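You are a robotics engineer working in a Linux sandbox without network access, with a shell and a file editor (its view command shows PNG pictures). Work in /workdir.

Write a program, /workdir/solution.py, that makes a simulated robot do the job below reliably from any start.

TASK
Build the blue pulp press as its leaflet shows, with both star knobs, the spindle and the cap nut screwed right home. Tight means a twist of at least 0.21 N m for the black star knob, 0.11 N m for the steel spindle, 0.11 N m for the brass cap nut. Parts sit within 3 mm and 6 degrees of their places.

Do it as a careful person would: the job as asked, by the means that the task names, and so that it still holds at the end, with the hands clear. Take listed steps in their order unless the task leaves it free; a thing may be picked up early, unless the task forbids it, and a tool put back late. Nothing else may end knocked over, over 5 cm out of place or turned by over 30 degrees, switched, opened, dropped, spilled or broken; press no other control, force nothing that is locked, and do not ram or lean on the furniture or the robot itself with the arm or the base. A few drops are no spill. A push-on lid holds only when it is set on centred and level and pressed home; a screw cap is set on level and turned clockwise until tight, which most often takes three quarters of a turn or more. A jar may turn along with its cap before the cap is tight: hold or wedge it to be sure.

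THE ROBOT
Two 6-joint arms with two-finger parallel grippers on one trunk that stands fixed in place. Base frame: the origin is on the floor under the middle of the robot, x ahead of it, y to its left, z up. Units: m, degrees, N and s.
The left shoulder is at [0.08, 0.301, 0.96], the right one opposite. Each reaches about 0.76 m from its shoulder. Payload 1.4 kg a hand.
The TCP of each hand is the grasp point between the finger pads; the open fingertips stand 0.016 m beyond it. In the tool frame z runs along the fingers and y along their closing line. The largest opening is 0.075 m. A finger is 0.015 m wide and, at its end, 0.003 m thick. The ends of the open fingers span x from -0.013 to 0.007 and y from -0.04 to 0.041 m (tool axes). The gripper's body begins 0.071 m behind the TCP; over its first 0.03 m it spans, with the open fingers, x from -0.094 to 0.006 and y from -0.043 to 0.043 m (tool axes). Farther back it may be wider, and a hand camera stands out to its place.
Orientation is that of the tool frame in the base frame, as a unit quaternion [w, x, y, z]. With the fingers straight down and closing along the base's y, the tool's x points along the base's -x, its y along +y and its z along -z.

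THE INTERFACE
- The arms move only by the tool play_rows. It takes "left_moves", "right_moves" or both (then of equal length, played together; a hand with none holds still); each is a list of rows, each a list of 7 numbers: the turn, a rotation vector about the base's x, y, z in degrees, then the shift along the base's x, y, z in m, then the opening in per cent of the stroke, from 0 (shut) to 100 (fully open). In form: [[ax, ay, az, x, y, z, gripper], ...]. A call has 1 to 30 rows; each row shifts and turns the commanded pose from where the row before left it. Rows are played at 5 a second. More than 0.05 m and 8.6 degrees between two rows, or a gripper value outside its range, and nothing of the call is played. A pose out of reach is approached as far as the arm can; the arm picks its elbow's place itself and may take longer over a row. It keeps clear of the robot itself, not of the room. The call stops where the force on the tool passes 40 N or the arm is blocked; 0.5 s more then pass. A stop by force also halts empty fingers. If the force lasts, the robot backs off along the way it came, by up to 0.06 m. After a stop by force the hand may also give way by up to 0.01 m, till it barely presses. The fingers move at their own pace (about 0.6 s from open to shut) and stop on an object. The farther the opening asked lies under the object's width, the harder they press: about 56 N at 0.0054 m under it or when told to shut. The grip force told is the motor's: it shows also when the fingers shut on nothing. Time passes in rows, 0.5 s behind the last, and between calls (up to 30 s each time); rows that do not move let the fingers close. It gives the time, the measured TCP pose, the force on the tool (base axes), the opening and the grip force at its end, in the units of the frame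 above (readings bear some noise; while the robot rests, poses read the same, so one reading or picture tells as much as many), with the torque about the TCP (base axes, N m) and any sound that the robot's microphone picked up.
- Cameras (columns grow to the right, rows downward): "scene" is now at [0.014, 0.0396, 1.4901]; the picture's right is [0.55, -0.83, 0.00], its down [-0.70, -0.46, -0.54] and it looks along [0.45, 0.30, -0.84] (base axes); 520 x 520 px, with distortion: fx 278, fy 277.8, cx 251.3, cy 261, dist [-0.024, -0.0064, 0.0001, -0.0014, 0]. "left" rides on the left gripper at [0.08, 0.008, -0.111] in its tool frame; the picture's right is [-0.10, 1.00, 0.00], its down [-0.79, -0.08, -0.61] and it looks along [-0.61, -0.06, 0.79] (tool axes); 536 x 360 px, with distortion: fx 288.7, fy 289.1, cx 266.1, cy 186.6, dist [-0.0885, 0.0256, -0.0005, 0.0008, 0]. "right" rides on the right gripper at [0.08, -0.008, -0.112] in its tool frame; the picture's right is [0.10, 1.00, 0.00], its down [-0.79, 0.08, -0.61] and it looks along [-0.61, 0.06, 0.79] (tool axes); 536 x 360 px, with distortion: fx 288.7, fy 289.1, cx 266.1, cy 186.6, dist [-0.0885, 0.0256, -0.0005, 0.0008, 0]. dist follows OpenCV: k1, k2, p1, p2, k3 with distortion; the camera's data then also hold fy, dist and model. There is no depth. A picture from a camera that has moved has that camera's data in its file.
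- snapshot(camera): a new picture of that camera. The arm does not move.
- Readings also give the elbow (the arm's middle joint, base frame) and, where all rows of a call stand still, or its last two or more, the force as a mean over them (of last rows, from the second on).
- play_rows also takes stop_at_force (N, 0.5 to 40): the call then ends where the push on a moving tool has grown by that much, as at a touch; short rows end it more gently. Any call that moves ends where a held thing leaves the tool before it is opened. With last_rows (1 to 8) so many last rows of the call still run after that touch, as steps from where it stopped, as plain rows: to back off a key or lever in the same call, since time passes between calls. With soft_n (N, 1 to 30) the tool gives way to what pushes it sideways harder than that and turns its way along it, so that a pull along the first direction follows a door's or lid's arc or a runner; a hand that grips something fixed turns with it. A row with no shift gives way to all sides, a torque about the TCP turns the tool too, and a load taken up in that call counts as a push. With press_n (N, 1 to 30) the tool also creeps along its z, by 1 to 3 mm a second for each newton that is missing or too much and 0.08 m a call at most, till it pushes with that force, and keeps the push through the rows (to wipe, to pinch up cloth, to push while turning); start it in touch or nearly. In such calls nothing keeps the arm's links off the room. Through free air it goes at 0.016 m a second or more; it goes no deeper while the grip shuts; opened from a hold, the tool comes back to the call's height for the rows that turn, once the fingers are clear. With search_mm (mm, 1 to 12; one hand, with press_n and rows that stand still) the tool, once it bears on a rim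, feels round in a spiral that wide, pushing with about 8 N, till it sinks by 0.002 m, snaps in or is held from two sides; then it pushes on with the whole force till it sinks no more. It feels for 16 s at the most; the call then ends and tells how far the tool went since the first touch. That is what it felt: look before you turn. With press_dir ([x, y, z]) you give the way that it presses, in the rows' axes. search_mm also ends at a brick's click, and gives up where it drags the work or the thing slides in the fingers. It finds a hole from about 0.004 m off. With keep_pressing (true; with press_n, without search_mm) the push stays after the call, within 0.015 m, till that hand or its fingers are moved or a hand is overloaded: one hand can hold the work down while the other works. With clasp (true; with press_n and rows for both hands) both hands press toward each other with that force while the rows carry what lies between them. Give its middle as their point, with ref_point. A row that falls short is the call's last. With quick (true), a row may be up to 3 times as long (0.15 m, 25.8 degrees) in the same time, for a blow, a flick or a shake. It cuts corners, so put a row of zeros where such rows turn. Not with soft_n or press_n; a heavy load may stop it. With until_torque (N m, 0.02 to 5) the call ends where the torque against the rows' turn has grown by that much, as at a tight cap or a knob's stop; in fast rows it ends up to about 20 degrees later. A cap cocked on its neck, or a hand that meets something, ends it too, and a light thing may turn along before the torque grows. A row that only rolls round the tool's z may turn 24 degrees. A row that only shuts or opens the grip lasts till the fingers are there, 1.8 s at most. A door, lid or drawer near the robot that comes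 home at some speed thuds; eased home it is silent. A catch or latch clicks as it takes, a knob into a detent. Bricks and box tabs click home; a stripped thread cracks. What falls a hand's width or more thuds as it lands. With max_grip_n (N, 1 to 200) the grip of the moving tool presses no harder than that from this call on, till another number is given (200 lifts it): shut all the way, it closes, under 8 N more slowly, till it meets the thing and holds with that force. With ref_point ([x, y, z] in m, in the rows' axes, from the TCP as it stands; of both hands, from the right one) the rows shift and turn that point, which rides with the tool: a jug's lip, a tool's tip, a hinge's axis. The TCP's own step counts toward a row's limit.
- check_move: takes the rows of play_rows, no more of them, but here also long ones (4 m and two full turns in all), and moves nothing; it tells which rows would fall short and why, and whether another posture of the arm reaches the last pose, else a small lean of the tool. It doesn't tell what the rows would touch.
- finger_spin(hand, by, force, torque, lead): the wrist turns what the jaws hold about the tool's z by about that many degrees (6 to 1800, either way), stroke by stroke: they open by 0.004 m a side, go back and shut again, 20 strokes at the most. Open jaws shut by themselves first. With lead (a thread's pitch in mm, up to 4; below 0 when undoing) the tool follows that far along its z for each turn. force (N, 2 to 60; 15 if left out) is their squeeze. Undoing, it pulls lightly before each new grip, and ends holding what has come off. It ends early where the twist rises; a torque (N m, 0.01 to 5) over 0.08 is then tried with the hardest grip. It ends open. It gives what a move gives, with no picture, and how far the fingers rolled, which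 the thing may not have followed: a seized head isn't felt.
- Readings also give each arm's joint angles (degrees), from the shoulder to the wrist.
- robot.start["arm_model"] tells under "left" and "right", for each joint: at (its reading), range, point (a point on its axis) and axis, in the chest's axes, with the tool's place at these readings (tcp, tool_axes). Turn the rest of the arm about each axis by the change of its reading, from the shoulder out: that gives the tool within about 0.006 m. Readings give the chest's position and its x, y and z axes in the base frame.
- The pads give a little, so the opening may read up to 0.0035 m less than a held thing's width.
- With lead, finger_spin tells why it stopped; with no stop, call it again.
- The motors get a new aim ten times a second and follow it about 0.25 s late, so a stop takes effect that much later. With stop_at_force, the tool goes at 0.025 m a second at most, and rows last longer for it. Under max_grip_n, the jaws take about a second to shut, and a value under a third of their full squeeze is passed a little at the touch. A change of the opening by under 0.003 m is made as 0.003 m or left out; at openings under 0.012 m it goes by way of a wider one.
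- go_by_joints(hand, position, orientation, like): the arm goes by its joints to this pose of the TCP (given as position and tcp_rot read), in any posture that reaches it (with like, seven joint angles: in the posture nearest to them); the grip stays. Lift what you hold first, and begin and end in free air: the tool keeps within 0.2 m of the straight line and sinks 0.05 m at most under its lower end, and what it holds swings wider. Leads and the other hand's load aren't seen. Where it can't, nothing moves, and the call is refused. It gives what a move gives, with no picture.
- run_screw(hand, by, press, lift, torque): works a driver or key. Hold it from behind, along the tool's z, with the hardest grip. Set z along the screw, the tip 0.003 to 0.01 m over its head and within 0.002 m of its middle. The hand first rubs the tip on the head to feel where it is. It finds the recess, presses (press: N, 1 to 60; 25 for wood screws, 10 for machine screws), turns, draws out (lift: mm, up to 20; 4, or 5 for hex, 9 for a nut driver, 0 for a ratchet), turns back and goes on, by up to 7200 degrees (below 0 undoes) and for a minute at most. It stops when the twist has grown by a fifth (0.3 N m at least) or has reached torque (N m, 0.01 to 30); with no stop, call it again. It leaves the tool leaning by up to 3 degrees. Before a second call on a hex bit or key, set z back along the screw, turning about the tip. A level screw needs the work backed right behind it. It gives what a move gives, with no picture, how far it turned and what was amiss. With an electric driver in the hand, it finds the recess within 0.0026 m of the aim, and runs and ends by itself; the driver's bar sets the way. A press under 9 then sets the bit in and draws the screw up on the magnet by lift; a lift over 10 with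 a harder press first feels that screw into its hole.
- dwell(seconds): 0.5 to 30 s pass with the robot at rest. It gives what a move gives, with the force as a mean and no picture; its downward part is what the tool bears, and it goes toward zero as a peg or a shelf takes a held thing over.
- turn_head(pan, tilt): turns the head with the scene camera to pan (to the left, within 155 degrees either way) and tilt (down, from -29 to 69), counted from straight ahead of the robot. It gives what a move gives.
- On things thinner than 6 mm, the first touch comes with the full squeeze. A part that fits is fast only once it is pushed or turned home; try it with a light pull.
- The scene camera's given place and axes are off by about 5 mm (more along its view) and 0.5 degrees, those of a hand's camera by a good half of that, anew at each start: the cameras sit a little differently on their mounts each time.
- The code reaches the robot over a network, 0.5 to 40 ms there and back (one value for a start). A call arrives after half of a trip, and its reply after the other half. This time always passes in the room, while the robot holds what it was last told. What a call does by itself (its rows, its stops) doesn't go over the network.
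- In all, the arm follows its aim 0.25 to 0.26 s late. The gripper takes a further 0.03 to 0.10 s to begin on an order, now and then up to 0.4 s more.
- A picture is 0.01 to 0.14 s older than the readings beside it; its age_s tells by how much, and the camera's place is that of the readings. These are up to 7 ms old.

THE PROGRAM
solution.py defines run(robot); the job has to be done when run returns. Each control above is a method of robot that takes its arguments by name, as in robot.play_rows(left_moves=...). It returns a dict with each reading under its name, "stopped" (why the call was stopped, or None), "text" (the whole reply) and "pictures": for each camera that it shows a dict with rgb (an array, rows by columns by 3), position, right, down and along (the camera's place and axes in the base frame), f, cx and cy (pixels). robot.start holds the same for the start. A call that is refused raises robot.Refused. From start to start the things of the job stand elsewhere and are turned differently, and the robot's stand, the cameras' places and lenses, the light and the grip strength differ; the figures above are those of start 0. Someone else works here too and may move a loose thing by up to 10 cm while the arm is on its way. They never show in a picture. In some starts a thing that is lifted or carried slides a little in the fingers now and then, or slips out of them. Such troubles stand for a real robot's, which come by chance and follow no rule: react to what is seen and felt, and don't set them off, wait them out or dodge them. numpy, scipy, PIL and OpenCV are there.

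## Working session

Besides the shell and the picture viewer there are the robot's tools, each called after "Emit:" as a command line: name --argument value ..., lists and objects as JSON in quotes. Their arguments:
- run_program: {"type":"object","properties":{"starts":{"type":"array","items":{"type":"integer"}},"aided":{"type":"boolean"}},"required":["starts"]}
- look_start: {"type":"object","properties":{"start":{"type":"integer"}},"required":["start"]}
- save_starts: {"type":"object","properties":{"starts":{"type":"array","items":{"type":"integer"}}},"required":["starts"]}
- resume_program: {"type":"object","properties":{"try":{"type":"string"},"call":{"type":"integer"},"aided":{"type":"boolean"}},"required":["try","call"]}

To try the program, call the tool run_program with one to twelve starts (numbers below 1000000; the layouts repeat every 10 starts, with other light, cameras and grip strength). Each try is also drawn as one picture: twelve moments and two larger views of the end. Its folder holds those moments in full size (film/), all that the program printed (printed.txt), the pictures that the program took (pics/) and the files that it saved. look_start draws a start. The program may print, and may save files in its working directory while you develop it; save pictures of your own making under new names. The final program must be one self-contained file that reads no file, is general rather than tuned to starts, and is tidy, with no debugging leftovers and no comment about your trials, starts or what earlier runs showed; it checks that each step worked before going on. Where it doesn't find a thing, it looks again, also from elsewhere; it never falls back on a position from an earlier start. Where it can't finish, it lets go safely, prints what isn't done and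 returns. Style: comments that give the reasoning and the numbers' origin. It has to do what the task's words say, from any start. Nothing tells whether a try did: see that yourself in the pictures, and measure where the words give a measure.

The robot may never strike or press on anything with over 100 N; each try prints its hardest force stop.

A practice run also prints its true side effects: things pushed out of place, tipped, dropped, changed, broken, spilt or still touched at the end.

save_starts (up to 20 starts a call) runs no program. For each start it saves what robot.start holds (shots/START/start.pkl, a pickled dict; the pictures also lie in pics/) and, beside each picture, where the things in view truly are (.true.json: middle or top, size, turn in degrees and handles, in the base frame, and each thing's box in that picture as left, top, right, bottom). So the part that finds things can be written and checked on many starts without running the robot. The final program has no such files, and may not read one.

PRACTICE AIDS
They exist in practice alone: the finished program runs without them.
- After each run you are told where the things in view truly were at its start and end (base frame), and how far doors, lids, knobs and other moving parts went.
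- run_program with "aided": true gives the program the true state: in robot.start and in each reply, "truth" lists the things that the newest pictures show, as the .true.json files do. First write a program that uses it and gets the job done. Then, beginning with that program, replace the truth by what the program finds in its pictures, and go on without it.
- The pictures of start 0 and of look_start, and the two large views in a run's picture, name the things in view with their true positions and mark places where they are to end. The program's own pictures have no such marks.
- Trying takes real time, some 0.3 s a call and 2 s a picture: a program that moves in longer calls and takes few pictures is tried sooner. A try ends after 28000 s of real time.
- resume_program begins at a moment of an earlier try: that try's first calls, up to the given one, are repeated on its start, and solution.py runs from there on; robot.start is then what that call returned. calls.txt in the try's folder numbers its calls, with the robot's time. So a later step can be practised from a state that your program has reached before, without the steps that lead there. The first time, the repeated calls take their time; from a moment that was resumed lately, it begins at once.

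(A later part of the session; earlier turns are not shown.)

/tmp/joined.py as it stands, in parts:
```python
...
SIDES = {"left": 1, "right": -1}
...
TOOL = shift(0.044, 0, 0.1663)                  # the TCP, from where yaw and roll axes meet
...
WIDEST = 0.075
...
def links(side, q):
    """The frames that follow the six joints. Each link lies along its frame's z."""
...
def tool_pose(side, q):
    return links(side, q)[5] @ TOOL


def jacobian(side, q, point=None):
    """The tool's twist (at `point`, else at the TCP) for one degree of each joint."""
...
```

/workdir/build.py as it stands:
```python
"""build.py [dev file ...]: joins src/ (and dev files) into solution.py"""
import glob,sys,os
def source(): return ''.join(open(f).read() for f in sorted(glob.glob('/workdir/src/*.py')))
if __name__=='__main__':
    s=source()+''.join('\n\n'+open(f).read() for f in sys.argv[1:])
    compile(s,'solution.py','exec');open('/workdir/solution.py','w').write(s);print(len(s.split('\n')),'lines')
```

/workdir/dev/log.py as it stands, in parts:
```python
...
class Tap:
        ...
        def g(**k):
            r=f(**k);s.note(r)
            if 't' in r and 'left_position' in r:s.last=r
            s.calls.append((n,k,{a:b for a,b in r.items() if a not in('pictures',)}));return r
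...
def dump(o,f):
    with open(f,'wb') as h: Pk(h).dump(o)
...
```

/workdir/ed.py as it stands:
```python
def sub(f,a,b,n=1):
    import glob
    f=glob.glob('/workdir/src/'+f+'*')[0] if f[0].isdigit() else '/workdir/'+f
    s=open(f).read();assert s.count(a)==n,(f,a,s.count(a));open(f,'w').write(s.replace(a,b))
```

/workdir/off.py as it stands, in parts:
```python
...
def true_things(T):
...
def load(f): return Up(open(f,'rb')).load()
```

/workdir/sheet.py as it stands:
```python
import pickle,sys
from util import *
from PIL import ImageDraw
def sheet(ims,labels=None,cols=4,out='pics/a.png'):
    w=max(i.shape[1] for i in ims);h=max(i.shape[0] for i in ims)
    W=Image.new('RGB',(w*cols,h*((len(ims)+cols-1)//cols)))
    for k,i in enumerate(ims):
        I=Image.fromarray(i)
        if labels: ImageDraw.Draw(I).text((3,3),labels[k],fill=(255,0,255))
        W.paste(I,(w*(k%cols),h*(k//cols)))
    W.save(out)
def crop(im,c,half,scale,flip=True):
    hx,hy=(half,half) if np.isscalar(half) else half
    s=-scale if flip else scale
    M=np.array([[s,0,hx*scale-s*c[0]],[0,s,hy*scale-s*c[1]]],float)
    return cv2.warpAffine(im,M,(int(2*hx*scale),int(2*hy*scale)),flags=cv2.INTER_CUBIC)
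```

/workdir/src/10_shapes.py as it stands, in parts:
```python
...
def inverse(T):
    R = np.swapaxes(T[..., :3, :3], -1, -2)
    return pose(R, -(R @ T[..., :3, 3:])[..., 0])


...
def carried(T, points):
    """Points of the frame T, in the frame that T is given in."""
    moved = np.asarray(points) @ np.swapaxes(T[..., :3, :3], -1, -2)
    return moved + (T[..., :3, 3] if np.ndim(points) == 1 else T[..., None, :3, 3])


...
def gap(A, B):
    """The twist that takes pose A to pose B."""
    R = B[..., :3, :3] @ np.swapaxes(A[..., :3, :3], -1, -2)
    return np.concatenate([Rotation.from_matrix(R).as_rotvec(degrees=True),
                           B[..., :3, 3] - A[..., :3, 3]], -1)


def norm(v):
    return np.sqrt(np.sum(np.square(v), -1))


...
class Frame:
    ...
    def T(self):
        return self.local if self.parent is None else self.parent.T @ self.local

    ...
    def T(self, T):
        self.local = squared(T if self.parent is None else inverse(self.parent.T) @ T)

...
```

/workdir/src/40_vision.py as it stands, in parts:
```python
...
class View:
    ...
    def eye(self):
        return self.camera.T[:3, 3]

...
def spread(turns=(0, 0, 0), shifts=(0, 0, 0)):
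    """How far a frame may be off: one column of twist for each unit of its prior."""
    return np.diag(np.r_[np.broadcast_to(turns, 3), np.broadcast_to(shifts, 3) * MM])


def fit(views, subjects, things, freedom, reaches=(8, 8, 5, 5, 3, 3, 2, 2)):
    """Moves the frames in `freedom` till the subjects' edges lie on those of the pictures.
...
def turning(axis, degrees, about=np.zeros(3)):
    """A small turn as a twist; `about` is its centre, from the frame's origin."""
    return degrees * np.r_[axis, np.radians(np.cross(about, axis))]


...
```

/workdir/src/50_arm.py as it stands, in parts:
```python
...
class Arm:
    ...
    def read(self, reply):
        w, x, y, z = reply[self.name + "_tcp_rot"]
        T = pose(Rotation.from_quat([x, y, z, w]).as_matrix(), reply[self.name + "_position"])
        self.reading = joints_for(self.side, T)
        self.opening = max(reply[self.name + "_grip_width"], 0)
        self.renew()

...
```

Emit:
run_program --starts '[0,1,2,3,4,5,6,7,8,9]' --aided true

```text
start 0: the program ran to its end; ended at 117 s after 43 calls; force stops 0; side effects: none; picture: runs/010_start0/film.png
truly, at the start (base frame, m): white drip cup middle [0.15, 0.497, 0.756], turned 153.0 degrees; steel juice dish middle [0.208, 0.415, 0.751], turned -49.0 degrees; white drain disc middle [0.268, 0.284, 0.747], turned -45.0 degrees; steel press basket middle [0.422, 0.522, 0.77], turned -129.0 degrees; wooden ram middle [0.294, 0.58, 0.77], turned 126.0 degrees; steel pillar middle [0.435, 0.216, 0.78], turned 61.0 degrees; steel pillar middle [0.475, 0.473, 0.78], turned -34.0 degrees; blue yoke middle [0.39, 0.174, 0.751], turned 125.0 degrees; red hand wheel middle [0.521, 0.064, 0.752], turned -29.0 degrees; black star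 knob middle [0.639, 0.194, 0.75], turned 64.0 degrees; black star knob middle [0.547, 0.185, 0.75], turned -79.0 degrees; steel spindle middle [0.571, 0.36, 0.755], turned 88.0 degrees; brass cap nut middle [0.647, 0.305, 0.75], turned 17.0 degrees; blue press base middle [0.389, 0.361, 0.828], turned -45.0 degrees; wooden parts holder middle [0.52, 0.265, 0.763], turned -45.0 degrees; pink bottle middle [0.153, 0.662, 0.78], turned -30.0 degrees
truly, at the end (base frame, m): white drip cup middle [0.15, 0.497, 0.756], turned 153.0 degrees; steel juice dish middle [0.208, 0.415, 0.751], turned -49.0 degrees; white drain disc middle [0.268, 0.284, 0.747], turned -45.0 degrees; steel press basket middle [0.422, 0.522, 0.77], turned -129.0 degrees; wooden ram middle [0.294, 0.58, 0.77], turned 126.0 degrees; steel pillar middle [0.435, 0.216, 0.78], turned 61.0 degrees; steel pillar middle [0.475, 0.473, 0.78], turned -34.0 degrees; blue yoke middle [0.39, 0.174, 0.751], turned 125.0 degrees; red hand wheel middle [0.521, 0.064, 0.752], turned -29.0 degrees; black star knob middle [0.639, 0.194, 0.75], turned 64.0 degrees; black star knob middle [0.547, 0.185, 0.75], turned -79.0 degrees; steel spindle middle [0.571, 0.36, 0.755], turned 88.0 degrees; brass cap nut middle [0.647, 0.305, 0.75], turned 17.0 degrees; blue press base middle [0.389, 0.361, 0.828], turned -45.0 degrees

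start 1: the program ran to its end; ended at 116 s after 43 calls; force stops 0; side effects: none; picture: runs/010_start1/film.png
truly, at the start (base frame, m): white drip cup middle [0.524, 0.176, 0.756], turned -126.0 degrees; steel juice dish middle [0.348, 0.139, 0.751], turned -38.0 degrees; white drain disc middle [0.341, -0.029, 0.747], turned -80.0 degrees; steel press basket middle [0.488, 0.05, 0.77], turned -118.0 degrees; wooden ram middle [0.61, 0.119, 0.77], turned 91.0 degrees; steel pillar middle [0.632, -0.111, 0.78], turned 50.0 degrees; steel pillar middle [0.669, -0.431, 0.78], turned -2.0 degrees; blue yoke middle [0.32, -0.203, 0.751], turned 100.0 degrees; red hand wheel middle [0.376, -0.469, 0.752], turned -169.0 degrees; black star knob middle [0.388, -0.346, 0.75], turned -22.0 degrees; black star knob middle [0.617, -0.459, 0.75], turned -128.0 degrees; steel spindle middle [0.615, -0.276, 0.755], turned 53.0 degrees; brass cap nut middle [0.52, -0.344, 0.75], turned -54.0 degrees; wooden parts holder middle [0.511, -0.273, 0.763], turned -91.0 degrees; orange bottle middle [0.382, 0.26, 0.78], turned -103.0 degrees; blue press base middle [0.481, -0.12, 0.828], turned -90.0 degrees
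truly, at the end (base frame, m): white drip cup middle [0.524, 0.176, 0.756], turned -126.0 degrees; steel juice dish middle [0.348, 0.139, 0.751], turned -38.0 degrees; white drain disc middle [0.341, -0.029, 0.747], turned -80.0 degrees; steel press basket middle [0.488, 0.05, 0.77], turned -118.0 degrees; wooden ram middle [0.61, 0.119, 0.77], turned 91.0 degrees; steel pillar middle [0.632, -0.111, 0.78], turned 50.0 degrees; steel pillar middle [0.669, -0.431, 0.78], turned -2.0 degrees; blue yoke middle [0.32, -0.203, 0.751], turned 100.0 degrees; red hand wheel middle [0.376, -0.469, 0.752], turned -169.0 degrees; black star knob middle [0.388, -0.346, 0.75], turned -22.0 degrees; black star knob middle [0.617, -0.459, 0.75], turned -128.0 degrees; steel spindle middle [0.615, -0.276, 0.755], turned 53.0 degrees; brass cap nut middle [0.52, -0.344, 0.75], turned -54.0 degrees; green bottle middle [0.346, 0.324, 0.78], turned -110.0 degrees; orange bottle middle [0.382, 0.26, 0.78], turned -103.0 degrees; purple bottle middle [0.418, 0.324, 0.78], turned -96.0 degrees

start 2: the program ran to its end; ended at 119 s after 45 calls; force stops 0; side effects: none; picture: runs/010_start2/film.png
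truly, at the start (base frame, m): white drip cup middle [0.532, 0.23, 0.756], turned 104.0 degrees; steel juice dish middle [0.408, 0.15, 0.751], turned -176.0 degrees; white drain disc middle [0.369, -0.002, 0.747], turned 88.0 degrees; steel press basket middle [0.513, 0.135, 0.77], turned -82.0 degrees; wooden ram middle [0.627, 0.131, 0.77], turned 153.0 degrees; steel pillar middle [0.533, -0.422, 0.78], turned -94.0 degrees; steel pillar middle [0.614, -0.318, 0.78], turned -168.0 degrees; blue yoke middle [0.395, -0.187, 0.751], turned -83.0 degrees; red hand wheel middle [0.423, -0.383, 0.752], turned 37.0 degrees; black star knob middle [0.476, -0.293, 0.75], turned 96.0 degrees; black star knob middle [0.537, -0.294, 0.75], turned -72.0 degrees; steel spindle middle [0.74, -0.087, 0.754], turned 140.0 degrees; brass cap nut middle [0.61, -0.364, 0.75], turned 51.0 degrees; green bottle middle [0.396, 0.374, 0.78], turned -110.0 degrees; orange bottle middle [0.432, 0.31, 0.78], turned -103.0 degrees; purple bottle middle [0.468, 0.374, 0.78], turned -96.0 degrees
truly, at the end (base frame, m): white drip cup middle [0.532, 0.23, 0.756], turned 104.0 degrees; steel juice dish middle [0.408, 0.15, 0.751], turned -176.0 degrees; white drain disc middle [0.369, -0.002, 0.747], turned 88.0 degrees; steel press basket middle [0.513, 0.135, 0.77], turned -82.0 degrees; wooden ram middle [0.627, 0.131, 0.77], turned 153.0 degrees; steel pillar middle [0.533, -0.422, 0.78], turned -94.0 degrees; steel pillar middle [0.614, -0.318, 0.78], turned -168.0 degrees; blue yoke middle [0.395, -0.187, 0.751], turned -83.0 degrees; red hand wheel middle [0.423, -0.383, 0.752], turned 37.0 degrees; black star knob middle [0.476, -0.293, 0.75], turned 96.0 degrees; black star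 knob middle [0.537, -0.294, 0.75], turned -72.0 degrees; steel spindle middle [0.74, -0.087, 0.754], turned 140.0 degrees; brass cap nut middle [0.61, -0.364, 0.75], turned 51.0 degrees; green bottle middle [0.396, 0.374, 0.78], turned -110.0 degrees; orange bottle middle [0.432, 0.31, 0.78], turned -103.0 degrees; purple bottle middle [0.468, 0.374, 0.78], turned -96.0 degrees

start 3: the program ran to its end; ended at 127 s after 47 calls; force stops 0; side effects: none; picture: runs/010_start3/film.png
truly, at the start (base frame, m): white drip cup middle [0.509, 0.188, 0.756], turned -80.0 degrees; steel juice dish middle [0.394, 0.116, 0.751], turned -161.0 degrees; white drain disc middle [0.34, -0.103, 0.747], turned -6.0 degrees; steel press basket middle [0.524, 0.086, 0.77], turned -90.0 degrees; wooden ram middle [0.626, 0.243, 0.77], turned -139.0 degrees; steel pillar middle [0.349, -0.176, 0.78], turned -95.0 degrees; steel pillar middle [0.61, -0.304, 0.78], turned 170.0 degrees; blue yoke middle [0.353, -0.386, 0.751], turned -87.0 degrees; red hand wheel middle [0.661, -0.38, 0.752], turned -15.0 degrees; black star knob middle [0.412, -0.342, 0.75], turned -84.0 degrees; black star knob middle [0.497, -0.388, 0.75], turned -163.0 degrees; steel spindle middle [0.522, -0.238, 0.762], turned 27.0 degrees; brass cap nut middle [0.48, -0.458, 0.75], turned -127.0 degrees; green bottle middle [0.346, 0.374, 0.78], turned -110.0 degrees; orange bottle middle [0.382, 0.31, 0.78], turned -103.0 degrees; purple bottle middle [0.418, 0.374, 0.78], turned -96.0 degrees
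truly, at the end (base frame, m): white drip cup middle [0.509, 0.188, 0.756], turned -80.0 degrees; steel juice dish middle [0.394, 0.116, 0.751], turned -161.0 degrees; white drain disc middle [0.34, -0.103, 0.747], turned -6.0 degrees; steel press basket middle [0.524, 0.086, 0.77], turned -90.0 degrees; wooden ram middle [0.626, 0.243, 0.77], turned -139.0 degrees; steel pillar middle [0.349, -0.176, 0.78], turned -95.0 degrees; steel pillar middle [0.61, -0.304, 0.78], turned 170.0 degrees; blue yoke middle [0.353, -0.386, 0.751], turned -87.0 degrees; red hand wheel middle [0.661, -0.38, 0.752], turned -15.0 degrees; black star knob middle [0.412, -0.342, 0.75], turned -84.0 degrees; black star knob middle [0.497, -0.388, 0.75], turned -163.0 degrees; steel spindle middle [0.522, -0.238, 0.762], turned 27.0 degrees; brass cap nut middle [0.48, -0.458, 0.75], turned -127.0 degrees; green bottle middle [0.346, 0.374, 0.78], turned -110.0 degrees; orange bottle middle [0.382, 0.31, 0.78], turned -103.0 degrees; purple bottle middle [0.418, 0.374, 0.78], turned -96.0 degrees

start 4: the program ran to its end; ended at 117 s after 42 calls; force stops 0; side effects: none; picture: runs/010_start4/film.png
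truly, at the start (base frame, m): white drip cup middle [0.674, 0.211, 0.756], turned 176.0 degrees; steel juice dish middle [0.354, 0.253, 0.751], turned -7.0 degrees; white drain disc middle [0.393, 0.135, 0.747], turned -108.0 degrees; steel press basket middle [0.499, 0.167, 0.77], turned -115.0 degrees; wooden ram middle [0.623, 0.124, 0.77], turned -59.0 degrees; steel pillar middle [0.375, -0.267, 0.78], turned -172.0 degrees; steel pillar middle [0.54, -0.283, 0.78], turned 89.0 degrees; blue yoke middle [0.353, -0.122, 0.751], turned -93.0 degrees; red hand wheel middle [0.378, -0.354, 0.752], turned 112.0 degrees; black star knob middle [0.467, -0.241, 0.75], turned -179.0 degrees; steel spindle middle [0.628, -0.234, 0.755], turned 86.0 degrees; brass cap nut middle [0.634, -0.331, 0.75], turned -14.0 degrees; green bottle middle [0.346, 0.424, 0.78], turned -110.0 degrees; orange bottle middle [0.382, 0.36, 0.78], turned -103.0 degrees; purple bottle middle [0.418, 0.424, 0.78], turned -96.0 degrees; brown carton right bottom flap middle [0.368, 0.55, 0.744], turned to -0.0 degrees (shut 90.0, open 0.0)
truly, at the end (base frame, m): white drip cup middle [0.674, 0.211, 0.756], turned 176.0 degrees; steel juice dish middle [0.354, 0.253, 0.751], turned -7.0 degrees; white drain disc middle [0.393, 0.135, 0.747], turned -108.0 degrees; steel press basket middle [0.499, 0.167, 0.77], turned -115.0 degrees; wooden ram middle [0.623, 0.124, 0.77], turned -59.0 degrees; steel pillar middle [0.375, -0.267, 0.78], turned -172.0 degrees; steel pillar middle [0.54, -0.283, 0.78], turned 89.0 degrees; blue yoke middle [0.353, -0.122, 0.751], turned -93.0 degrees; red hand wheel middle [0.378, -0.354, 0.752], turned 112.0 degrees; black star knob middle [0.467, -0.241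, 0.75], turned -179.0 degrees; black star knob middle [0.573, -0.385, 0.75], turned -144.0 degrees; steel spindle middle [0.628, -0.234, 0.755], turned 86.0 degrees; brass cap nut middle [0.634, -0.331, 0.75], turned -14.0 degrees; orange bottle middle [0.382, 0.36, 0.78], turned -103.0 degrees; green bottle middle [0.346, 0.424, 0.78], turned -110.0 degrees; purple bottle middle [0.418, 0.424, 0.78], turned -96.0 degrees
truly, parts that move: brown carton right bottom flap turns from 90 (shut) to 0 (open) degrees: -0 at the start, -0 to -0 on the way, -0 at the end

start 5: the program ran to its end; ended at 118 s after 45 calls; force stops 0; side effects: none; picture: runs/010_start5/film.png
truly, at the start (base frame, m): white drip cup middle [0.451, 0.283, 0.756], turned 4.0 degrees; steel juice dish middle [0.402, 0.171, 0.751], turned 62.0 degrees; white drain disc middle [0.33, 0.027, 0.747], turned -89.0 degrees; steel press basket middle [0.582, 0.152, 0.77], turned -3.0 degrees; wooden ram middle [0.608, 0.273, 0.77], turned -44.0 degrees; steel pillar middle [0.402, -0.148, 0.78], turned -43.0 degrees; steel pillar middle [0.627, -0.054, 0.78], turned -95.0 degrees; blue yoke middle [0.335, -0.122, 0.751], turned -83.0 degrees; red hand wheel middle [0.369, -0.343, 0.752], turned -61.0 degrees; black star knob middle [0.458, -0.258, 0.75], turned 3.0 degrees; black star knob middle [0.53, -0.29, 0.75], turned 30.0 degrees; steel spindle middle [0.63, -0.213, 0.755], turned -85.0 degrees; brass cap nut middle [0.538, -0.375, 0.75], turned 37.0 degrees; wooden parts holder middle [0.505, -0.18, 0.763], turned -90.0 degrees; blue press base middle [0.481, -0.02, 0.828], turned -90.0 degrees; orange bottle middle [0.382, 0.36, 0.78], turned -103.0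 degrees
truly, at the end (base frame, m): white drip cup middle [0.451, 0.283, 0.756], turned 4.0 degrees; steel juice dish middle [0.402, 0.171, 0.751], turned 62.0 degrees; white drain disc middle [0.33, 0.027, 0.747], turned -89.0 degrees; steel press basket middle [0.582, 0.152, 0.77], turned -3.0 degrees; wooden ram middle [0.608, 0.273, 0.77], turned -44.0 degrees; steel pillar middle [0.402, -0.148, 0.78], turned -43.0 degrees; steel pillar middle [0.627, -0.054, 0.78], turned -95.0 degrees; blue yoke middle [0.335, -0.122, 0.751], turned -83.0 degrees; red hand wheel middle [0.369, -0.343, 0.752], turned -61.0 degrees; black star knob middle [0.458, -0.258, 0.75], turned 3.0 degrees; black star knob middle [0.53, -0.29, 0.75], turned 30.0 degrees; steel spindle middle [0.63, -0.213, 0.755], turned -85.0 degrees; brass cap nut middle [0.538, -0.375, 0.75], turned 37.0 degrees; orange bottle middle [0.382, 0.36, 0.78], turned -103.0 degrees; green bottle middle [0.346, 0.424, 0.78], turned -110.0 degrees; purple bottle middle [0.418, 0.424, 0.78], turned -96.0 degrees

start 6: the program ran to its end; ended at 119 s after 45 calls; force stops 0; side effects: none; picture: runs/010_start6/film.png
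truly, at the start (base frame, m): white drip cup middle [0.401, 0.273, 0.756], turned -165.0 degrees; steel juice dish middle [0.397, 0.395, 0.751], turned 168.0 degrees; white drain disc middle [0.327, 0.187, 0.747], turned -89.0 degrees; steel press basket middle [0.511, 0.287, 0.77], turned -93.0 degrees; wooden ram middle [0.535, 0.427, 0.77], turned -176.0 degrees; steel pillar middle [0.647, 0.128, 0.78], turned -80.0 degrees; steel pillar middle [0.346, -0.144, 0.78], turned -25.0 degrees; blue yoke middle [0.346, 0.008, 0.751], turned -92.0 degrees; red hand wheel middle [0.6, -0.221, 0.752], turned -80.0 degrees; black star knob middle [0.403, -0.233, 0.75], turned 136.0 degrees; black star knob middle [0.566, -0.134, 0.75], turned -120.0 degrees; steel spindle middle [0.635, -0.06, 0.755], turned 172.0 degrees; brass cap nut middle [0.642, -0.129, 0.75], turned 169.0 degrees; wooden parts holder middle [0.463, -0.041, 0.763], turned -81.0 degrees; blue press base middle [0.481, 0.13, 0.828], turned -90.0 degrees; orange bottle middle [0.382, 0.51, 0.78], turned -103.0 degrees
truly, at the end (base frame, m): white drip cup middle [0.401, 0.273, 0.756], turned -165.0 degrees; steel juice dish middle [0.397, 0.395, 0.751], turned 168.0 degrees; white drain disc middle [0.327, 0.187, 0.747], turned -89.0 degrees; steel press basket middle [0.511, 0.287, 0.77], turned -93.0 degrees; wooden ram middle [0.535, 0.427, 0.77], turned -176.0 degrees; steel pillar middle [0.647, 0.128, 0.78], turned -80.0 degrees; steel pillar middle [0.346, -0.144, 0.78], turned -25.0 degrees; blue yoke middle [0.346, 0.008, 0.751], turned -92.0 degrees; red hand wheel middle [0.6, -0.221, 0.752], turned -80.0 degrees; black star knob middle [0.403, -0.233, 0.75], turned 136.0 degrees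; black star knob middle [0.566, -0.134, 0.75], turned -120.0 degrees; steel spindle middle [0.635, -0.06, 0.755], turned 172.0 degrees; brass cap nut middle [0.642, -0.129, 0.75], turned 169.0 degrees; orange bottle middle [0.382, 0.51, 0.78], turned -103.0 degrees

start 7: the program crashed; ended at 0 s after 1 calls; force stops 0; side effects: none; picture: runs/010_start7/film.png
truly, at the start (base frame, m): white drip cup middle [0.656, 0.257, 0.756], turned 130.0 degrees; steel juice dish middle [0.338, 0.242, 0.751], turned -132.0 degrees; white drain disc middle [0.345, 0.086, 0.747], turned -115.0 degrees; steel press basket middle [0.476, 0.185, 0.77], turned -167.0 degrees; wooden ram middle [0.512, 0.308, 0.77], turned 81.0 degrees; steel pillar middle [0.503, -0.17, 0.78], turned 39.0 degrees; steel pillar middle [0.597, 0.052, 0.78], turned -100.0 degrees; blue yoke middle [0.329, -0.063, 0.751], turned -91.0 degrees; red hand wheel middle [0.364, -0.28, 0.752], turned -97.0 degrees; black star knob middle [0.468, -0.343, 0.75], turned -132.0 degrees; black star knob middle [0.488, -0.278, 0.75], turned -18.0 degrees; steel spindle middle [0.608, -0.123, 0.755], turned -104.0 degrees; brass cap nut middle [0.485, -0.216, 0.75], turned 117.0 degrees; blue press base middle [0.481, 0.03, 0.828], turned -90.0 degrees; orange bottle middle [0.382, 0.41, 0.78], turned -103.0 degrees; yellow bottle middle [0.454, 0.41, 0.78], turned -89.0 degrees
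truly, at the end (base frame, m): white drip cup middle [0.656, 0.257, 0.756], turned 130.0 degrees; steel juice dish middle [0.338, 0.242, 0.751], turned -132.0 degrees; white drain disc middle [0.345, 0.086, 0.747], turned -115.0 degrees; steel press basket middle [0.476, 0.185, 0.77], turned -167.0 degrees; wooden ram middle [0.512, 0.308, 0.77], turned 81.0 degrees; steel pillar middle [0.503, -0.17, 0.78], turned 39.0 degrees; steel pillar middle [0.597, 0.052, 0.78], turned -100.0 degrees; blue yoke middle [0.329, -0.063, 0.751], turned -91.0 degrees; red hand wheel middle [0.364, -0.28, 0.752], turned -97.0 degrees; black star knob middle [0.468, -0.343, 0.75], turned -132.0 degrees; black star knob middle [0.488, -0.278, 0.75], turned -18.0 degrees; steel spindle middle [0.608, -0.123, 0.755], turned -104.0 degrees; brass cap nut middle [0.485, -0.216, 0.75], turned 117.0 degrees; blue press base middle [0.481, 0.03, 0.828], turned -90.0 degrees; orange bottle middle [0.382, 0.41, 0.78], turned -103.0 degrees; yellow bottle middle [0.454, 0.41, 0.78], turned -89.0 degrees
Traceback (most recent call last):
  File "solution.py", line 1292, in run
    for a in s.arms:s.park(a)
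                    ~~~~~~^^^
  File "solution.py", line 1111, in park
    arm.move([corner], rest=0, free=False)
    ~~~~~~~~^^^^^^^^^^^^^^^^^^^^^^^^^^^^^^
  File "solution.py", line 1267, in move
    q0=self.q.copy();_move(self,corners,pace,free,**k)
                     ~~~~~^^^^^^^^^^^^^^^^^^^^^^^^^^^^
  File "solution.py", line 954, in move
    self.play(self.aims_along(path), rest, **options)
    ~~~~~~~~~^^^^^^^^^^^^^^^^^^^^^^^^^^^^^^^^^^^^^^^^
  File "solution.py", line 918, in play
    reply = self.robot.play_rows(**{self.name + "_moves": part}, **options)
  File "solution.py", line 1259, in g
    r=f(**k);s.note(r)
Refused: 100.13333333333334 is not a number from 0 to 100

start 8: the program crashed; ended at 0 s after 1 calls; force stops 0; side effects: none; picture: runs/010_start8/film.png
truly, at the start (base frame, m): white drip cup middle [0.582, 0.022, 0.756], turned 13.0 degrees; steel juice dish middle [0.399, 0.115, 0.751], turned 80.0 degrees; white drain disc middle [0.388, 0.001, 0.747], turned -82.0 degrees; steel press basket middle [0.538, 0.128, 0.77], turned 45.0 degrees; wooden ram middle [0.691, 0.187, 0.77], turned -34.0 degrees; steel pillar middle [0.418, -0.176, 0.78], turned -103.0 degrees; steel pillar middle [0.355, -0.125, 0.78], turned 2.0 degrees; blue yoke middle [0.358, -0.315, 0.751], turned 83.0 degrees; red hand wheel middle [0.464, -0.47, 0.752], turned -127.0 degrees; black star knob middle [0.483, -0.368, 0.75], turned -20.0 degrees; black star knob middle [0.447, -0.289, 0.75], turned 84.0 degrees; steel spindle middle [0.661, -0.271, 0.755], turned -5.0 degrees; green bottle middle [0.396, 0.324, 0.78], turned -110.0 degrees; brown carton back bottom flap middle [0.414, 0.48, 0.751], turned to 0.0 degrees (shut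 90.0, open 0.0); purple bottle middle [0.468, 0.324, 0.78], turned -96.0 degrees; orange bottle middle [0.432, 0.26, 0.78], turned -103.0 degrees
truly, at the end (base frame, m): white drip cup middle [0.582, 0.022, 0.756], turned 13.0 degrees; steel juice dish middle [0.399, 0.115, 0.751], turned 80.0 degrees; white drain disc middle [0.388, 0.001, 0.747], turned -82.0 degrees; steel press basket middle [0.538, 0.128, 0.77], turned 45.0 degrees; wooden ram middle [0.691, 0.187, 0.77], turned -34.0 degrees; steel pillar middle [0.418, -0.176, 0.78], turned -103.0 degrees; steel pillar middle [0.355, -0.125, 0.78], turned 2.0 degrees; blue yoke middle [0.358, -0.315, 0.751], turned 83.0 degrees; red hand wheel middle [0.464, -0.47, 0.752], turned -127.0 degrees; black star knob middle [0.483, -0.368, 0.75], turned -20.0 degrees; black star knob middle [0.447, -0.289, 0.75], turned 84.0 degrees; steel spindle middle [0.661, -0.271, 0.755], turned -5.0 degrees; green bottle middle [0.396, 0.324, 0.78], turned -110.0 degrees; brown carton back bottom flap middle [0.414, 0.48, 0.751], turned to 0.0 degrees (shut 90.0, open 0.0); purple bottle middle [0.468, 0.324, 0.78], turned -96.0 degrees; orange bottle middle [0.432, 0.26, 0.78], turned -103.0 degrees
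truly, parts that move: brown carton back bottom flap turns from 90 (shut) to 0 (open) degrees: 0 at the start, 0 to 0 on the way, 0 at the end
Traceback (most recent call last):
  File "solution.py", line 1292, in run
    for a in s.arms:s.park(a)
                    ~~~~~~^^^
  File "solution.py", line 1111, in park
    arm.move([corner], rest=0, free=False)
    ~~~~~~~~^^^^^^^^^^^^^^^^^^^^^^^^^^^^^^
  File "solution.py", line 1267, in move
    q0=self.q.copy();_move(self,corners,pace,free,**k)
                     ~~~~~^^^^^^^^^^^^^^^^^^^^^^^^^^^^
  File "solution.py", line 954, in move
    self.play(self.aims_along(path), rest, **options)
    ~~~~~~~~~^^^^^^^^^^^^^^^^^^^^^^^^^^^^^^^^^^^^^^^^
  File "solution.py", line 918, in play
    reply = self.robot.play_rows(**{self.name + "_moves": part}, **options)
  File "solution.py", line 1259, in g
    r=f(**k);s.note(r)
Refused: 100.13333333333334 is not a number from 0 to 100

start 9: the program ran to its end; ended at 108 s after 45 calls; force stops 0; side effects: none; picture: runs/010_start9/film.png
truly, at the start (base frame, m): white drip cup middle [0.505, 0.437, 0.756], turned -136.0 degrees; steel juice dish middle [0.265, 0.357, 0.751], turned -67.0 degrees; white drain disc middle [0.307, 0.243, 0.747], turned -42.0 degrees; steel press basket middle [0.378, 0.435, 0.77], turned -45.0 degrees; wooden ram middle [0.34, 0.568, 0.77], turned -36.0 degrees; steel pillar middle [0.444, 0.048, 0.78], turned 75.0 degrees; steel pillar middle [0.328, 0.172, 0.78], turned -39.0 degrees; blue yoke middle [0.443, 0.13, 0.751], turned -41.0 degrees; red hand wheel middle [0.783, 0.228, 0.752], turned -94.0 degrees; black star knob middle [0.688, 0.064, 0.75], turned 40.0 degrees; black star knob middle [0.658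, 0.298, 0.75], turned -43.0 degrees; steel spindle middle [0.551, 0.193, 0.754], turned -105.0 degrees; brass cap nut middle [0.617, 0.109, 0.75], turned -79.0 degrees; pink bottle middle [0.223, 0.591, 0.78], turned -30.0 degrees; blue press base middle [0.46, 0.29, 0.828], turned -45.0 degrees; green bottle middle [0.051, 0.509, 0.78], turned -65.0 degrees
truly, at the end (base frame, m): white drip cup middle [0.505, 0.437, 0.756], turned -136.0 degrees; steel juice dish middle [0.265, 0.357, 0.751], turned -67.0 degrees; white drain disc middle [0.307, 0.243, 0.747], turned -42.0 degrees; steel press basket middle [0.378, 0.435, 0.77], turned -45.0 degrees; wooden ram middle [0.34, 0.568, 0.77], turned -36.0 degrees; steel pillar middle [0.444, 0.048, 0.78], turned 75.0 degrees; steel pillar middle [0.328, 0.172, 0.78], turned -39.0 degrees; blue yoke middle [0.443, 0.13, 0.751], turned -41.0 degrees; red hand wheel middle [0.783, 0.228, 0.752], turned -94.0 degrees; black star knob middle [0.688, 0.064, 0.75], turned 40.0 degrees; black star knob middle [0.658, 0.298, 0.75], turned -43.0 degrees; steel spindle middle [0.551, 0.193, 0.754], turned -105.0 degrees; brass cap nut middle [0.617, 0.109, 0.75], turned -79.0 degrees; orange bottle middle [0.122, 0.489, 0.78], turned -58.0 degrees; yellow bottle middle [0.173, 0.54, 0.78], turned -44.0 degrees; green bottle middle [0.051, 0.509, 0.78], turned -65.0 degrees
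```

```bash
cd /workdir/runs; cat 010_start0/dev.txt; tail -qn2 010_start[1-9]/dev.txt
```

```text
left [-20.94  -8.77 117.64  60.1   92.73 -61.02] 0.79 miss [ 0.06  0.53  0.43 -0.12 -0.13  0.06]
left [ 65.92 -42.25 133.75  80.85 126.41  82.78] 0.81 miss [ 0.2  -0.2  -0.16  0.37 -0.13  0.39]
left [  2.29   3.96 102.68  79.34 109.62  66.77] 0.83 miss [ 0.21 -0.11 -0.12 -0.09  0.03  0.16]
left [-85.17 -35.57 134.05  68.72  50.22 -80.16] 0.76 miss [-0.32 -0.51  0.26  0.05  0.22 -0.12]
left [-29.06  22.21  86.97  81.4   71.96  31.62] 0.8 miss [-0.1  -0.2   0.36 -0.25  0.25 -0.11]
left [-14.23  19.37  87.48  81.1   99.07 -51.66] 0.76 miss [-0.06 -0.09  0.58 -0.64 -0.28 -0.34]
right [ 54.52  43.36  50.01  58.44  79.16 -12.17] 0.84 miss [-0.06  0.54  0.15 -0.83 -0.25 -0.38]
right [ 61.97  -7.74 128.01   8.91  84.24   7.08] 0.81 miss [ 0.13 -0.59  0.44  0.46  0.33  0.05]
right [ 79.5   28.91  71.02  53.38 110.52  37.31] 0.79 miss [-0.15  0.18  0.1   0.11 -0.26  0.18]
right [ 34.56  22.87  84.84  40.4   52.45 -51.67] 0.76 miss [ 0.13 -0.11  0.1   0.16  0.35 -0.08]
right [ 57.2   14.06  95.17  29.97  75.82 -21.33] 0.82 miss [ 0.   -0.16  0.38 -0.34  0.28 -0.17]
right [75.32 21.9  94.16 16.66 94.3  11.42] 0.84 miss [-0.08  0.04  0.29  0.15 -0.32  0.12]
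[array([-0.25,  0.22, -0.45,  0.3 ,  1.24, -0.47]), array([-0.01, -0.39,  0.62, -0.86, -0.48,  2.08])] [409.18 387.54 739.58] [1.23 0.88 0.53 0.79 1.34 0.81]
time 96.3707184791565 9.826611807 116.8 43
[array([-1.01,  0.57,  1.4 ,  0.75, -0.65, -0.32]), array([ 0.21,  0.22,  0.99, -0.64,  0.76, -0.04])] [ 508.14 -118.47  732.76] [1.19 0.68 0.67 0.92 1.05 1.1 ]
time 97.74051856994629 10.112469903 116.2 43
[array([-3.09,  0.75,  0.41,  3.1 , -0.54,  0.82]), array([ 2.05,  0.34, -0.15, -2.4 ,  0.67,  1.43])] [564.62 -50.64 734.14] [0.73 0.87 0.71 0.72 1.04 0.78]
time 98.08687782287598 10.677495495 119.4 45
[array([-0.73,  0.43,  0.71,  0.54,  3.17, -0.77]), array([ 1.2 ,  0.3 ,  0.42, -3.13, -0.86, -2.69])] [515.96 -57.26 734.06] [1.31 1.06 0.63 1.18 0.94 1.06]
time 95.56834411621094 10.026218778 126.6 47
[array([-1.42,  0.3 , -0.7 , -1.58, -2.58,  0.27]), array([-0.82,  0.13, -0.76, -2.26, -1.6 , -2.43])] [525.28 -19.73 739.7 ] [0.86 0.74 0.75 0.87 1.16 1.05]
time 87.94307160377502 9.974485176 116.6 42
[array([ 1.31,  0.73, -0.62, -2.28,  0.87, -2.87]), array([-0.82, -0.  ,  0.7 , -0.21,  1.22, -0.1 ])] [515.06 -29.46 735.57] [1.47 0.88 0.89 1.23 0.91 0.88]
time 98.24305820465088 10.483439975 118.0 45
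[array([-1.87,  0.68,  1.03,  1.1 ,  1.13,  2.38]), array([ 0.5 ,  0.16,  1.6 , -3.25, -2.46, -1.22])] [507.89 144.93 730.39] [1.12 0.83 0.59 1.27 0.92 1.1 ]
time 96.76128625869751 10.036247012 119.1 45
[array([ 0.25,  0.16,  0.11, -0.97,  1.36,  3.77]), array([ 0.61, -0.01,  1.18, -2.19,  1.5 , -1.06])] [484.91 312.11 735.75] [0.74 0.64 0.85 1.18 0.98 1.21]
time 88.95942640304565 10.042528383 107.7 45
```

```bash
cd /workdir && python3 - <<'E'
from ed import sub
sub('50','self.aim, self.asked = self.reading, self.opening','self.aim, self.asked = self.reading, WIDEST')
E
cat > c3.py <<'E'
from off import *
BASE={0:(.389,.361,-45),1:(.481,-.12,-90),2:(.531,-.07,-90),3:(.481,-.07,-90),4:(.491,-.02,-90),5:(.481,-.02,-90),6:(.481,.13,-90),7:(.481,.03,-90),8:(.531,-.12,-90),9:(.46,.29,-45)}
def tau(side,q):
    F=links(side,q);T=F[5]@TOOL;g=np.array([0,0,-9.81])
    ms=[(1.4,carried(F[1],[0,0,.13]),1),(1.0,carried(F[2],[-.03,0,.12]),2),(0.45,carried(F[3],[-.03,0,.06]),3),(0.4,F[4][:3,3],4),(0.7,carried(T,[-.04,0,-.1]),5)]
    return np.array([sum(np.degrees(jacobian(side,q,c)[3:,j])@(m*g) for m,c,l in ms if l>=j) for j in range(6)])
if __name__=='__main__':
    D=[]
    for n in (0,1,2,3,4,5,6,9):
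        L=load(f'runs/010_start{n}/log.pkl');s=L['s'];th=true_things(L['truth'])
        tb=[t for t in th if t.name=='base']
        others=[t for t in th if t.name!='base' and t.name!='spindle']
        for i,v in enumerate(L['V'][1:]):
            hand=v.camera.parent
            m=min(L['moves'],key=lambda m:norm(gap(tool_pose(SIDES[m['arm']],m['read']+s.arms[m['arm']=='right'].offset),hand.T)*[1,1,1,300,300,300]))
            if tb:
                if i<12:hand.T=tb[0].T@inverse(s.base.T)@hand.T
                else: continue
                f,_,C=fit([v],th,th,{hand:spread(1,5)},(4,3,2,2))
                D.append((n,m['arm'],m['read'],hand.T.copy(),C[hand],tau(SIDES[m['arm']],m['read']),m['way']))
        print(n,len(tb))
    pickle.dump(D,open('/tmp/D.pkl','wb'))
E
python3 c3.py; cat > c4.py <<'E'
from off import *
D=pickle.load(open('/tmp/D.pkl','rb'))
keys=sorted({d[:2] for d in D})
def solve(use,show=False):
    A=[];b=[]
    for d in D:
        side=SIDES[d[1]];q=d[2];J=jacobian(side,q);T=tool_pose(side,q);k=keys.index(d[:2])
        row=np.zeros((6,len(keys)*30+30));R=T[:3,:3]*[1,side,1]
        row[:,30*k:30*k+6]=J*1.5
        if 'compk' in use:row[:,30*k+6:30*k+12]=J*d[5]*[.05,.05,.1,.3,.3,.3]
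        if 'lashk' in use:row[:,30*k+12:30*k+18]=J*np.tanh(d[5]/.1)*.2
        if 'mountk' in use:row[3:,30*k+18:30*k+21]=R*1e-3;row[:3,30*k+21:30*k+24]=R*.2
        if 'basek' in use:row[3:,30*k+24:30*k+27]=np.eye(3)*1e-3;row[:,30*k+27]=turning([0,0,1],.5,-T[:3,3]+[.5,0,0])
        o=len(keys)*30
        if 'comp' in use:row[:,o:o+6]=J*d[5]
        if 'lash' in use:row[:,o+6:o+12]=J*np.tanh(d[5]/.1)
        if 'way' in use:row[:,o+12:o+18]=J*d[6]
        if 'mount' in use:row[3:,o+18:o+21]=R*1e-2;row[:3,o+21:o+24]=R*side
        if 'z' in use:row[5,o+24]=1e-2
        w=np.array([5,5,5,1000,1000,1000]);A.append(row*w[:,None]);b.append(gap(T,d[3])*w)
    A=np.concatenate(A);b=np.concatenate(b);x=np.linalg.solve(A.T@A+np.eye(A.shape[1]),A.T@b)
    K=A@A.T+np.eye(len(A));r=((b-A@x).reshape(-1,6)/[5,5,5,1,1,1])
    print(use,'rms',r.std(0),'nll %.0f'%(b@np.linalg.solve(K,b)/2+np.linalg.slogdet(K)[1]/2));g=x[o:o+25]
    if show:print('  comp',g[:6],'lash',g[6:12],'way',g[12:18],'mount',g[18:21]*10,g[21:24],'z',g[24]*10);X=x[:o].reshape(-1,30);print('  off mean',X[:,:6].mean(0)*1.5,'sd',X[:,:6].std(0)*1.5)
solve([],1);solve(['basek'],1)
for u in(['comp'],['lash'],['way'],['mount'],['z'],['compk'],['lashk'],['mountk'],['comp','mount'],['comp','lash'],['comp','lash','way','mount']):solve(['basek']+u,1 if 'k' not in u[0][-1] else 0)
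E
python3 c4.py
```

```text
0 1
1 1
2 1
3 1
4 1
5 1
6 1
9 1
[] rms [0.38 0.36 0.28 3.03 2.67 2.91] nll 2066
  comp [0. 0. 0. 0. 0. 0.] lash [0. 0. 0. 0. 0. 0.] way [0. 0. 0. 0. 0. 0.] mount [0. 0. 0.] [0. 0. 0.] z 0.0
  off mean [ 0.21 -0.32  0.26 -0.14  0.38  0.3 ] sd [0.68 1.18 1.16 1.88 1.49 1.59]
['basek'] rms [0.31 0.23 0.21 1.32 1.23 1.96] nll 1173
  comp [0. 0. 0. 0. 0. 0.] lash [0. 0. 0. 0. 0. 0.] way [0. 0. 0. 0. 0. 0.] mount [0. 0. 0.] [0. 0. 0.] z 0.0
  off mean [ 0.11 -0.19  0.15 -0.18  0.3  -0.1 ] sd [0.64 0.48 0.51 1.8  1.49 1.89]
['basek', 'comp'] rms [0.28 0.2  0.21 1.35 1.26 1.96] nll 1146
  comp [ 0.   -0.   -0.06  0.29 -0.92  0.8 ] lash [0. 0. 0. 0. 0. 0.] way [0. 0. 0. 0. 0. 0.] mount [0. 0. 0.] [0. 0. 0.] z 0.0
  off mean [ 0.11 -0.12  0.42 -0.34  0.31 -0.1 ] sd [0.65 0.47 0.48 1.79 1.52 1.89]
['basek', 'lash'] rms [0.28 0.21 0.2  1.36 1.23 1.97] nll 1145
  comp [0. 0. 0. 0. 0. 0.] lash [ 0.   -0.11  0.12  0.23 -0.15  1.71] way [0. 0. 0. 0. 0. 0.] mount [0. 0. 0.] [0. 0. 0.] z 0.0
  off mean [ 0.11 -0.04  0.02 -0.41  0.3  -0.09] sd [0.64 0.48 0.48 1.79 1.51 1.86]
['basek', 'way'] rms [0.3  0.23 0.17 1.3  1.16 1.97] nll 1170
  comp [0. 0. 0. 0. 0. 0.] lash [0. 0. 0. 0. 0. 0.] way [-0.09  0.01  0.04  0.01  0.02 -0.07] mount [0. 0. 0.] [0. 0. 0.] z 0.0
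  off mean [ 0.12 -0.1   0.05 -0.17  0.31 -0.09] sd [0.63 0.46 0.48 1.79 1.49 1.89]
['basek', 'mount'] rms [0.24 0.21 0.22 1.12 1.11 1.95] nll 1069
  comp [0. 0. 0. 0. 0. 0.] lash [0. 0. 0. 0. 0. 0.] way [0. 0. 0. 0. 0. 0.] mount [-0.69 -0.03 -2.58] [-0.14 -0.31  0.03] z 0.0
  off mean [ 0.12 -0.08  0.48 -0.45  0.25 -0.  ] sd [0.64 0.47 0.38 1.81 1.5  1.88]
['basek', 'z'] rms [0.31 0.23 0.21 1.3  1.23 1.96] nll 1175
  comp [0. 0. 0. 0. 0. 0.] lash [0. 0. 0. 0. 0. 0.] way [0. 0. 0. 0. 0. 0.] mount [0. 0. 0.] [0. 0. 0.] z 0.9731737616078213
  off mean [ 0.11 -0.17  0.33 -0.37  0.3  -0.1 ] sd [0.64 0.48 0.5  1.8  1.49 1.89]
['basek', 'compk'] rms [0.28 0.22 0.2  1.29 1.25 1.81] nll 1129
['basek', 'lashk'] rms [0.27 0.19 0.21 1.33 1.22 1.99] nll 1139
['basek', 'mountk'] rms [0.23 0.17 0.21 1.08 0.96 1.95] nll 1039
['basek', 'comp', 'mount'] rms [0.23 0.2  0.22 1.11 1.11 1.95] nll 1059
  comp [ 0.   -0.   -0.01  0.23 -0.69  0.83] lash [0. 0. 0. 0. 0. 0.] way [0. 0. 0. 0. 0. 0.] mount [-0.71  0.06 -2.84] [-0.15 -0.25  0.03] z 0.0
  off mean [ 0.13 -0.02  0.52 -0.65  0.25 -0.  ] sd [0.65 0.47 0.37 1.81 1.52 1.88]
['basek', 'comp', 'lash'] rms [0.26 0.2  0.19 1.38 1.22 1.96] nll 1130
  comp [ 0.   -0.01 -0.15  0.24 -2.45  0.17] lash [ 0.   -0.1   0.86  0.19  0.34  1.67] way [0. 0. 0. 0. 0. 0.] mount [0. 0. 0.] [0. 0. 0.] z 0.0
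  off mean [ 0.12 -0.01  0.12 -0.51  0.32 -0.09] sd [0.65 0.47 0.51 1.79 1.52 1.87]
['basek', 'comp', 'lash', 'way', 'mount'] rms [0.21 0.19 0.15 1.04 0.92 1.93] nll 1023
  comp [ 0.   -0.   -0.08  0.06 -2.2   0.11] lash [0.   0.04 0.98 0.23 0.25 1.15] way [-0.15 -0.07 -0.04 -0.03 -0.12 -0.05] mount [-0.78  0.23 -3.95] [-0.18 -0.23  0.02] z 0.0
  off mean [ 0.15 -0.01  0.14 -1.02  0.25 -0.  ] sd [0.63 0.47 0.36 1.82 1.52 1.87]
```

```bash
cd /workdir && cat >> c4.py <<'E'
E
sed -i 's/^    if show:print/    solve.r=r\n    if show:print/' c4.py && sed -i '/^solve(\[\],1)/,$d' c4.py && python3 - <<'E'
exec(open('/workdir/c4.py').read())
solve(['comp','lash','way','mount'],1)
for d,r in list(zip(D,solve.r))[:48:1]:
    if abs(r[3:]).max()>3:print(d[0],d[1][0],d[2].round(),r,np.sqrt(np.diag(d[4]))*[1,1,1,1e3,1e3,1e3])
for n in (1,6):
    L=load(f'runs/010_start{n}/log.pkl');print([t for t in L['truth'] if 'base' in t['name']])
E
```

```text
['comp', 'lash', 'way', 'mount'] rms [0.29 0.34 0.21 2.84 2.49 2.93] nll 1813
  comp [ 0.   -0.01 -0.   -0.13 -1.32  0.14] lash [0.   0.18 0.61 0.34 0.09 1.43] way [-0.12 -0.04 -0.06 -0.07 -0.09 -0.03] mount [-0.56 -0.71 -4.11] [-0.33 -0.25 -0.2 ] z 0.0
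  off mean [ 0.17 -0.06  0.09 -1.02  0.23  0.03] sd [0.69 1.23 1.2  1.91 1.53 1.56]
1 l [ 29.  40.  55.  63.  72. -65.] [ 0.58  0.19  0.19  1.86 -3.51  4.77] [0.05 0.04 0.03 0.18 0.19 0.29]
1 l [ 87.  24.  80.  70. 127.  93.] [-0.31 -0.4  -0.23  3.53  5.7  -3.8 ] [0.05 0.09 0.07 0.47 0.62 0.54]
1 l [ 57. -20. 132.  23.  88.  10.] [ 0.13  0.24 -0.21  1.97  1.13 -3.66] [0.04 0.07 0.05 0.38 0.31 0.4 ]
1 l [  8. -13. 126.  27.  56. -38.] [-0.2   0.38 -0.23  2.88 -5.26  0.02] [0.05 0.07 0.05 0.46 0.29 0.35]
1 r [ 90. -31. 139.  48. 135.  67.] [-0.27 -0.71  0.08  2.22 -0.88 -4.48] [0.06 0.16 0.09 0.69 0.73 1.05]
2 l [ 22.  41.  54.  63.  72. -65.] [ 0.59  0.37  0.03  2.73 -4.93  6.12] [0.05 0.05 0.04 0.22 0.18 0.33]
2 l [ 60.  48.  38.  72. 115.  65.] [-0.11 -0.28 -0.26  3.64  2.74  3.54] [0.04 0.09 0.04 0.34 0.28 0.3 ]
2 l [ 46.  -8. 117.  31.  93.  -3.] [-0.11  0.29 -0.28  3.41  3.85 -4.73] [0.04 0.08 0.05 0.39 0.29 0.38]
2 l [ -0. -21. 126.  40.  55. -37.] [-0.41  0.76 -0.17  3.99 -5.27 -6.93] [0.04 0.07 0.05 0.52 0.28 0.42]
2 l [ 22.  17.  89.  43.  72. -23.] [ 0.18  0.73 -0.06  3.31 -2.9   1.15] [0.05 0.07 0.04 0.33 0.2  0.3 ]
2 r [ 74.  11. 106.  78. 143.  95.] [-0.47  0.01 -0.43 -5.66  3.66 -0.02] [0.05 0.09 0.08 0.4  0.58 0.52]
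2 r [ 23.   3. 108.  42.  89.   7.] [ 0.14 -0.18  0.16 -0.52 -0.88  3.09] [0.04 0.08 0.04 0.32 0.26 0.27]
2 r [-19.  10. 102.  62.  51. -74.] [-0.27 -0.23 -0.06 -0.87 -5.61  1.87] [0.05 0.07 0.06 0.39 0.25 0.38]
2 r [ 55.  35.  60.  80. 110.  91.] [ 0.02 -0.31 -0.01 -3.88  1.43 -3.16] [0.04 0.09 0.04 0.33 0.26 0.37]
3 l [ 36.  45.  45.  77.  94. -57.] [ 0.57  0.2   0.13  3.43 -1.76  3.52] [0.05 0.06 0.03 0.22 0.19 0.21]
3 l [ 53. -25. 134.  32. 100.  25.] [ 0.16 -0.04 -0.35  2.85  1.   -5.41] [0.04 0.07 0.04 0.28 0.28 0.35]
3 l [  3.  -5. 117.  49.  45. -47.] [ 0.1   0.09  0.07 -0.64 -4.42  0.56] [0.06 0.08 0.07 0.59 0.33 0.51]
3 l [ 52.  41.  53.  71. 100.  89.] [0.09 0.26 0.24 4.33 0.5  0.28] [0.05 0.1  0.03 0.34 0.21 0.3 ]
3 l [  3.  33.  66.  80.  45. -72.] [ 0.21 -0.01  0.07  1.37 -3.95  4.4 ] [0.06 0.08 0.05 0.37 0.39 0.54]
3 r [ 30.  27.  78.  64. 109. -80.] [-0.1  -0.08 -0.34 -2.74 -1.13 -3.29] [0.06 0.08 0.03 0.32 0.26 0.19]
3 r [ 47.  32.  66.  81. 106.  72.] [-0.03 -0.11 -0.23 -3.33  0.75 -4.93] [0.04 0.07 0.02 0.23 0.19 0.2 ]
3 r [-43.  -7. 122.  71.  35. -96.] [-0.13 -0.61 -0.11 -5.32 -5.21  3.51] [0.05 0.08 0.07 0.52 0.46 0.49]
3 r [ 65. -24. 132.  39. 116.  39.] [-0.51 -0.35  0.06 -5.4   3.36  1.65] [0.04 0.07 0.04 0.29 0.29 0.37]
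3 r [ 16. -27. 131.  47.  65. -27.] [-0.24 -0.6  -0.12 -3.64  0.19  4.85] [0.05 0.08 0.06 0.4  0.32 0.44]
[{'name': 'blue press base', 'centre': [0.481, -0.12, 0.828], 'size': [0.196, 0.167, 0.176], 'yaw': -90.0, 'tilt': 0, 'foot_top_z': [0.74, 0.916]}]
[{'name': 'blue press base', 'centre': [0.481, 0.13, 0.828], 'size': [0.196, 0.167, 0.176], 'yaw': -90.0, 'tilt': 0, 'foot_top_z': [0.74, 0.916]}]
```

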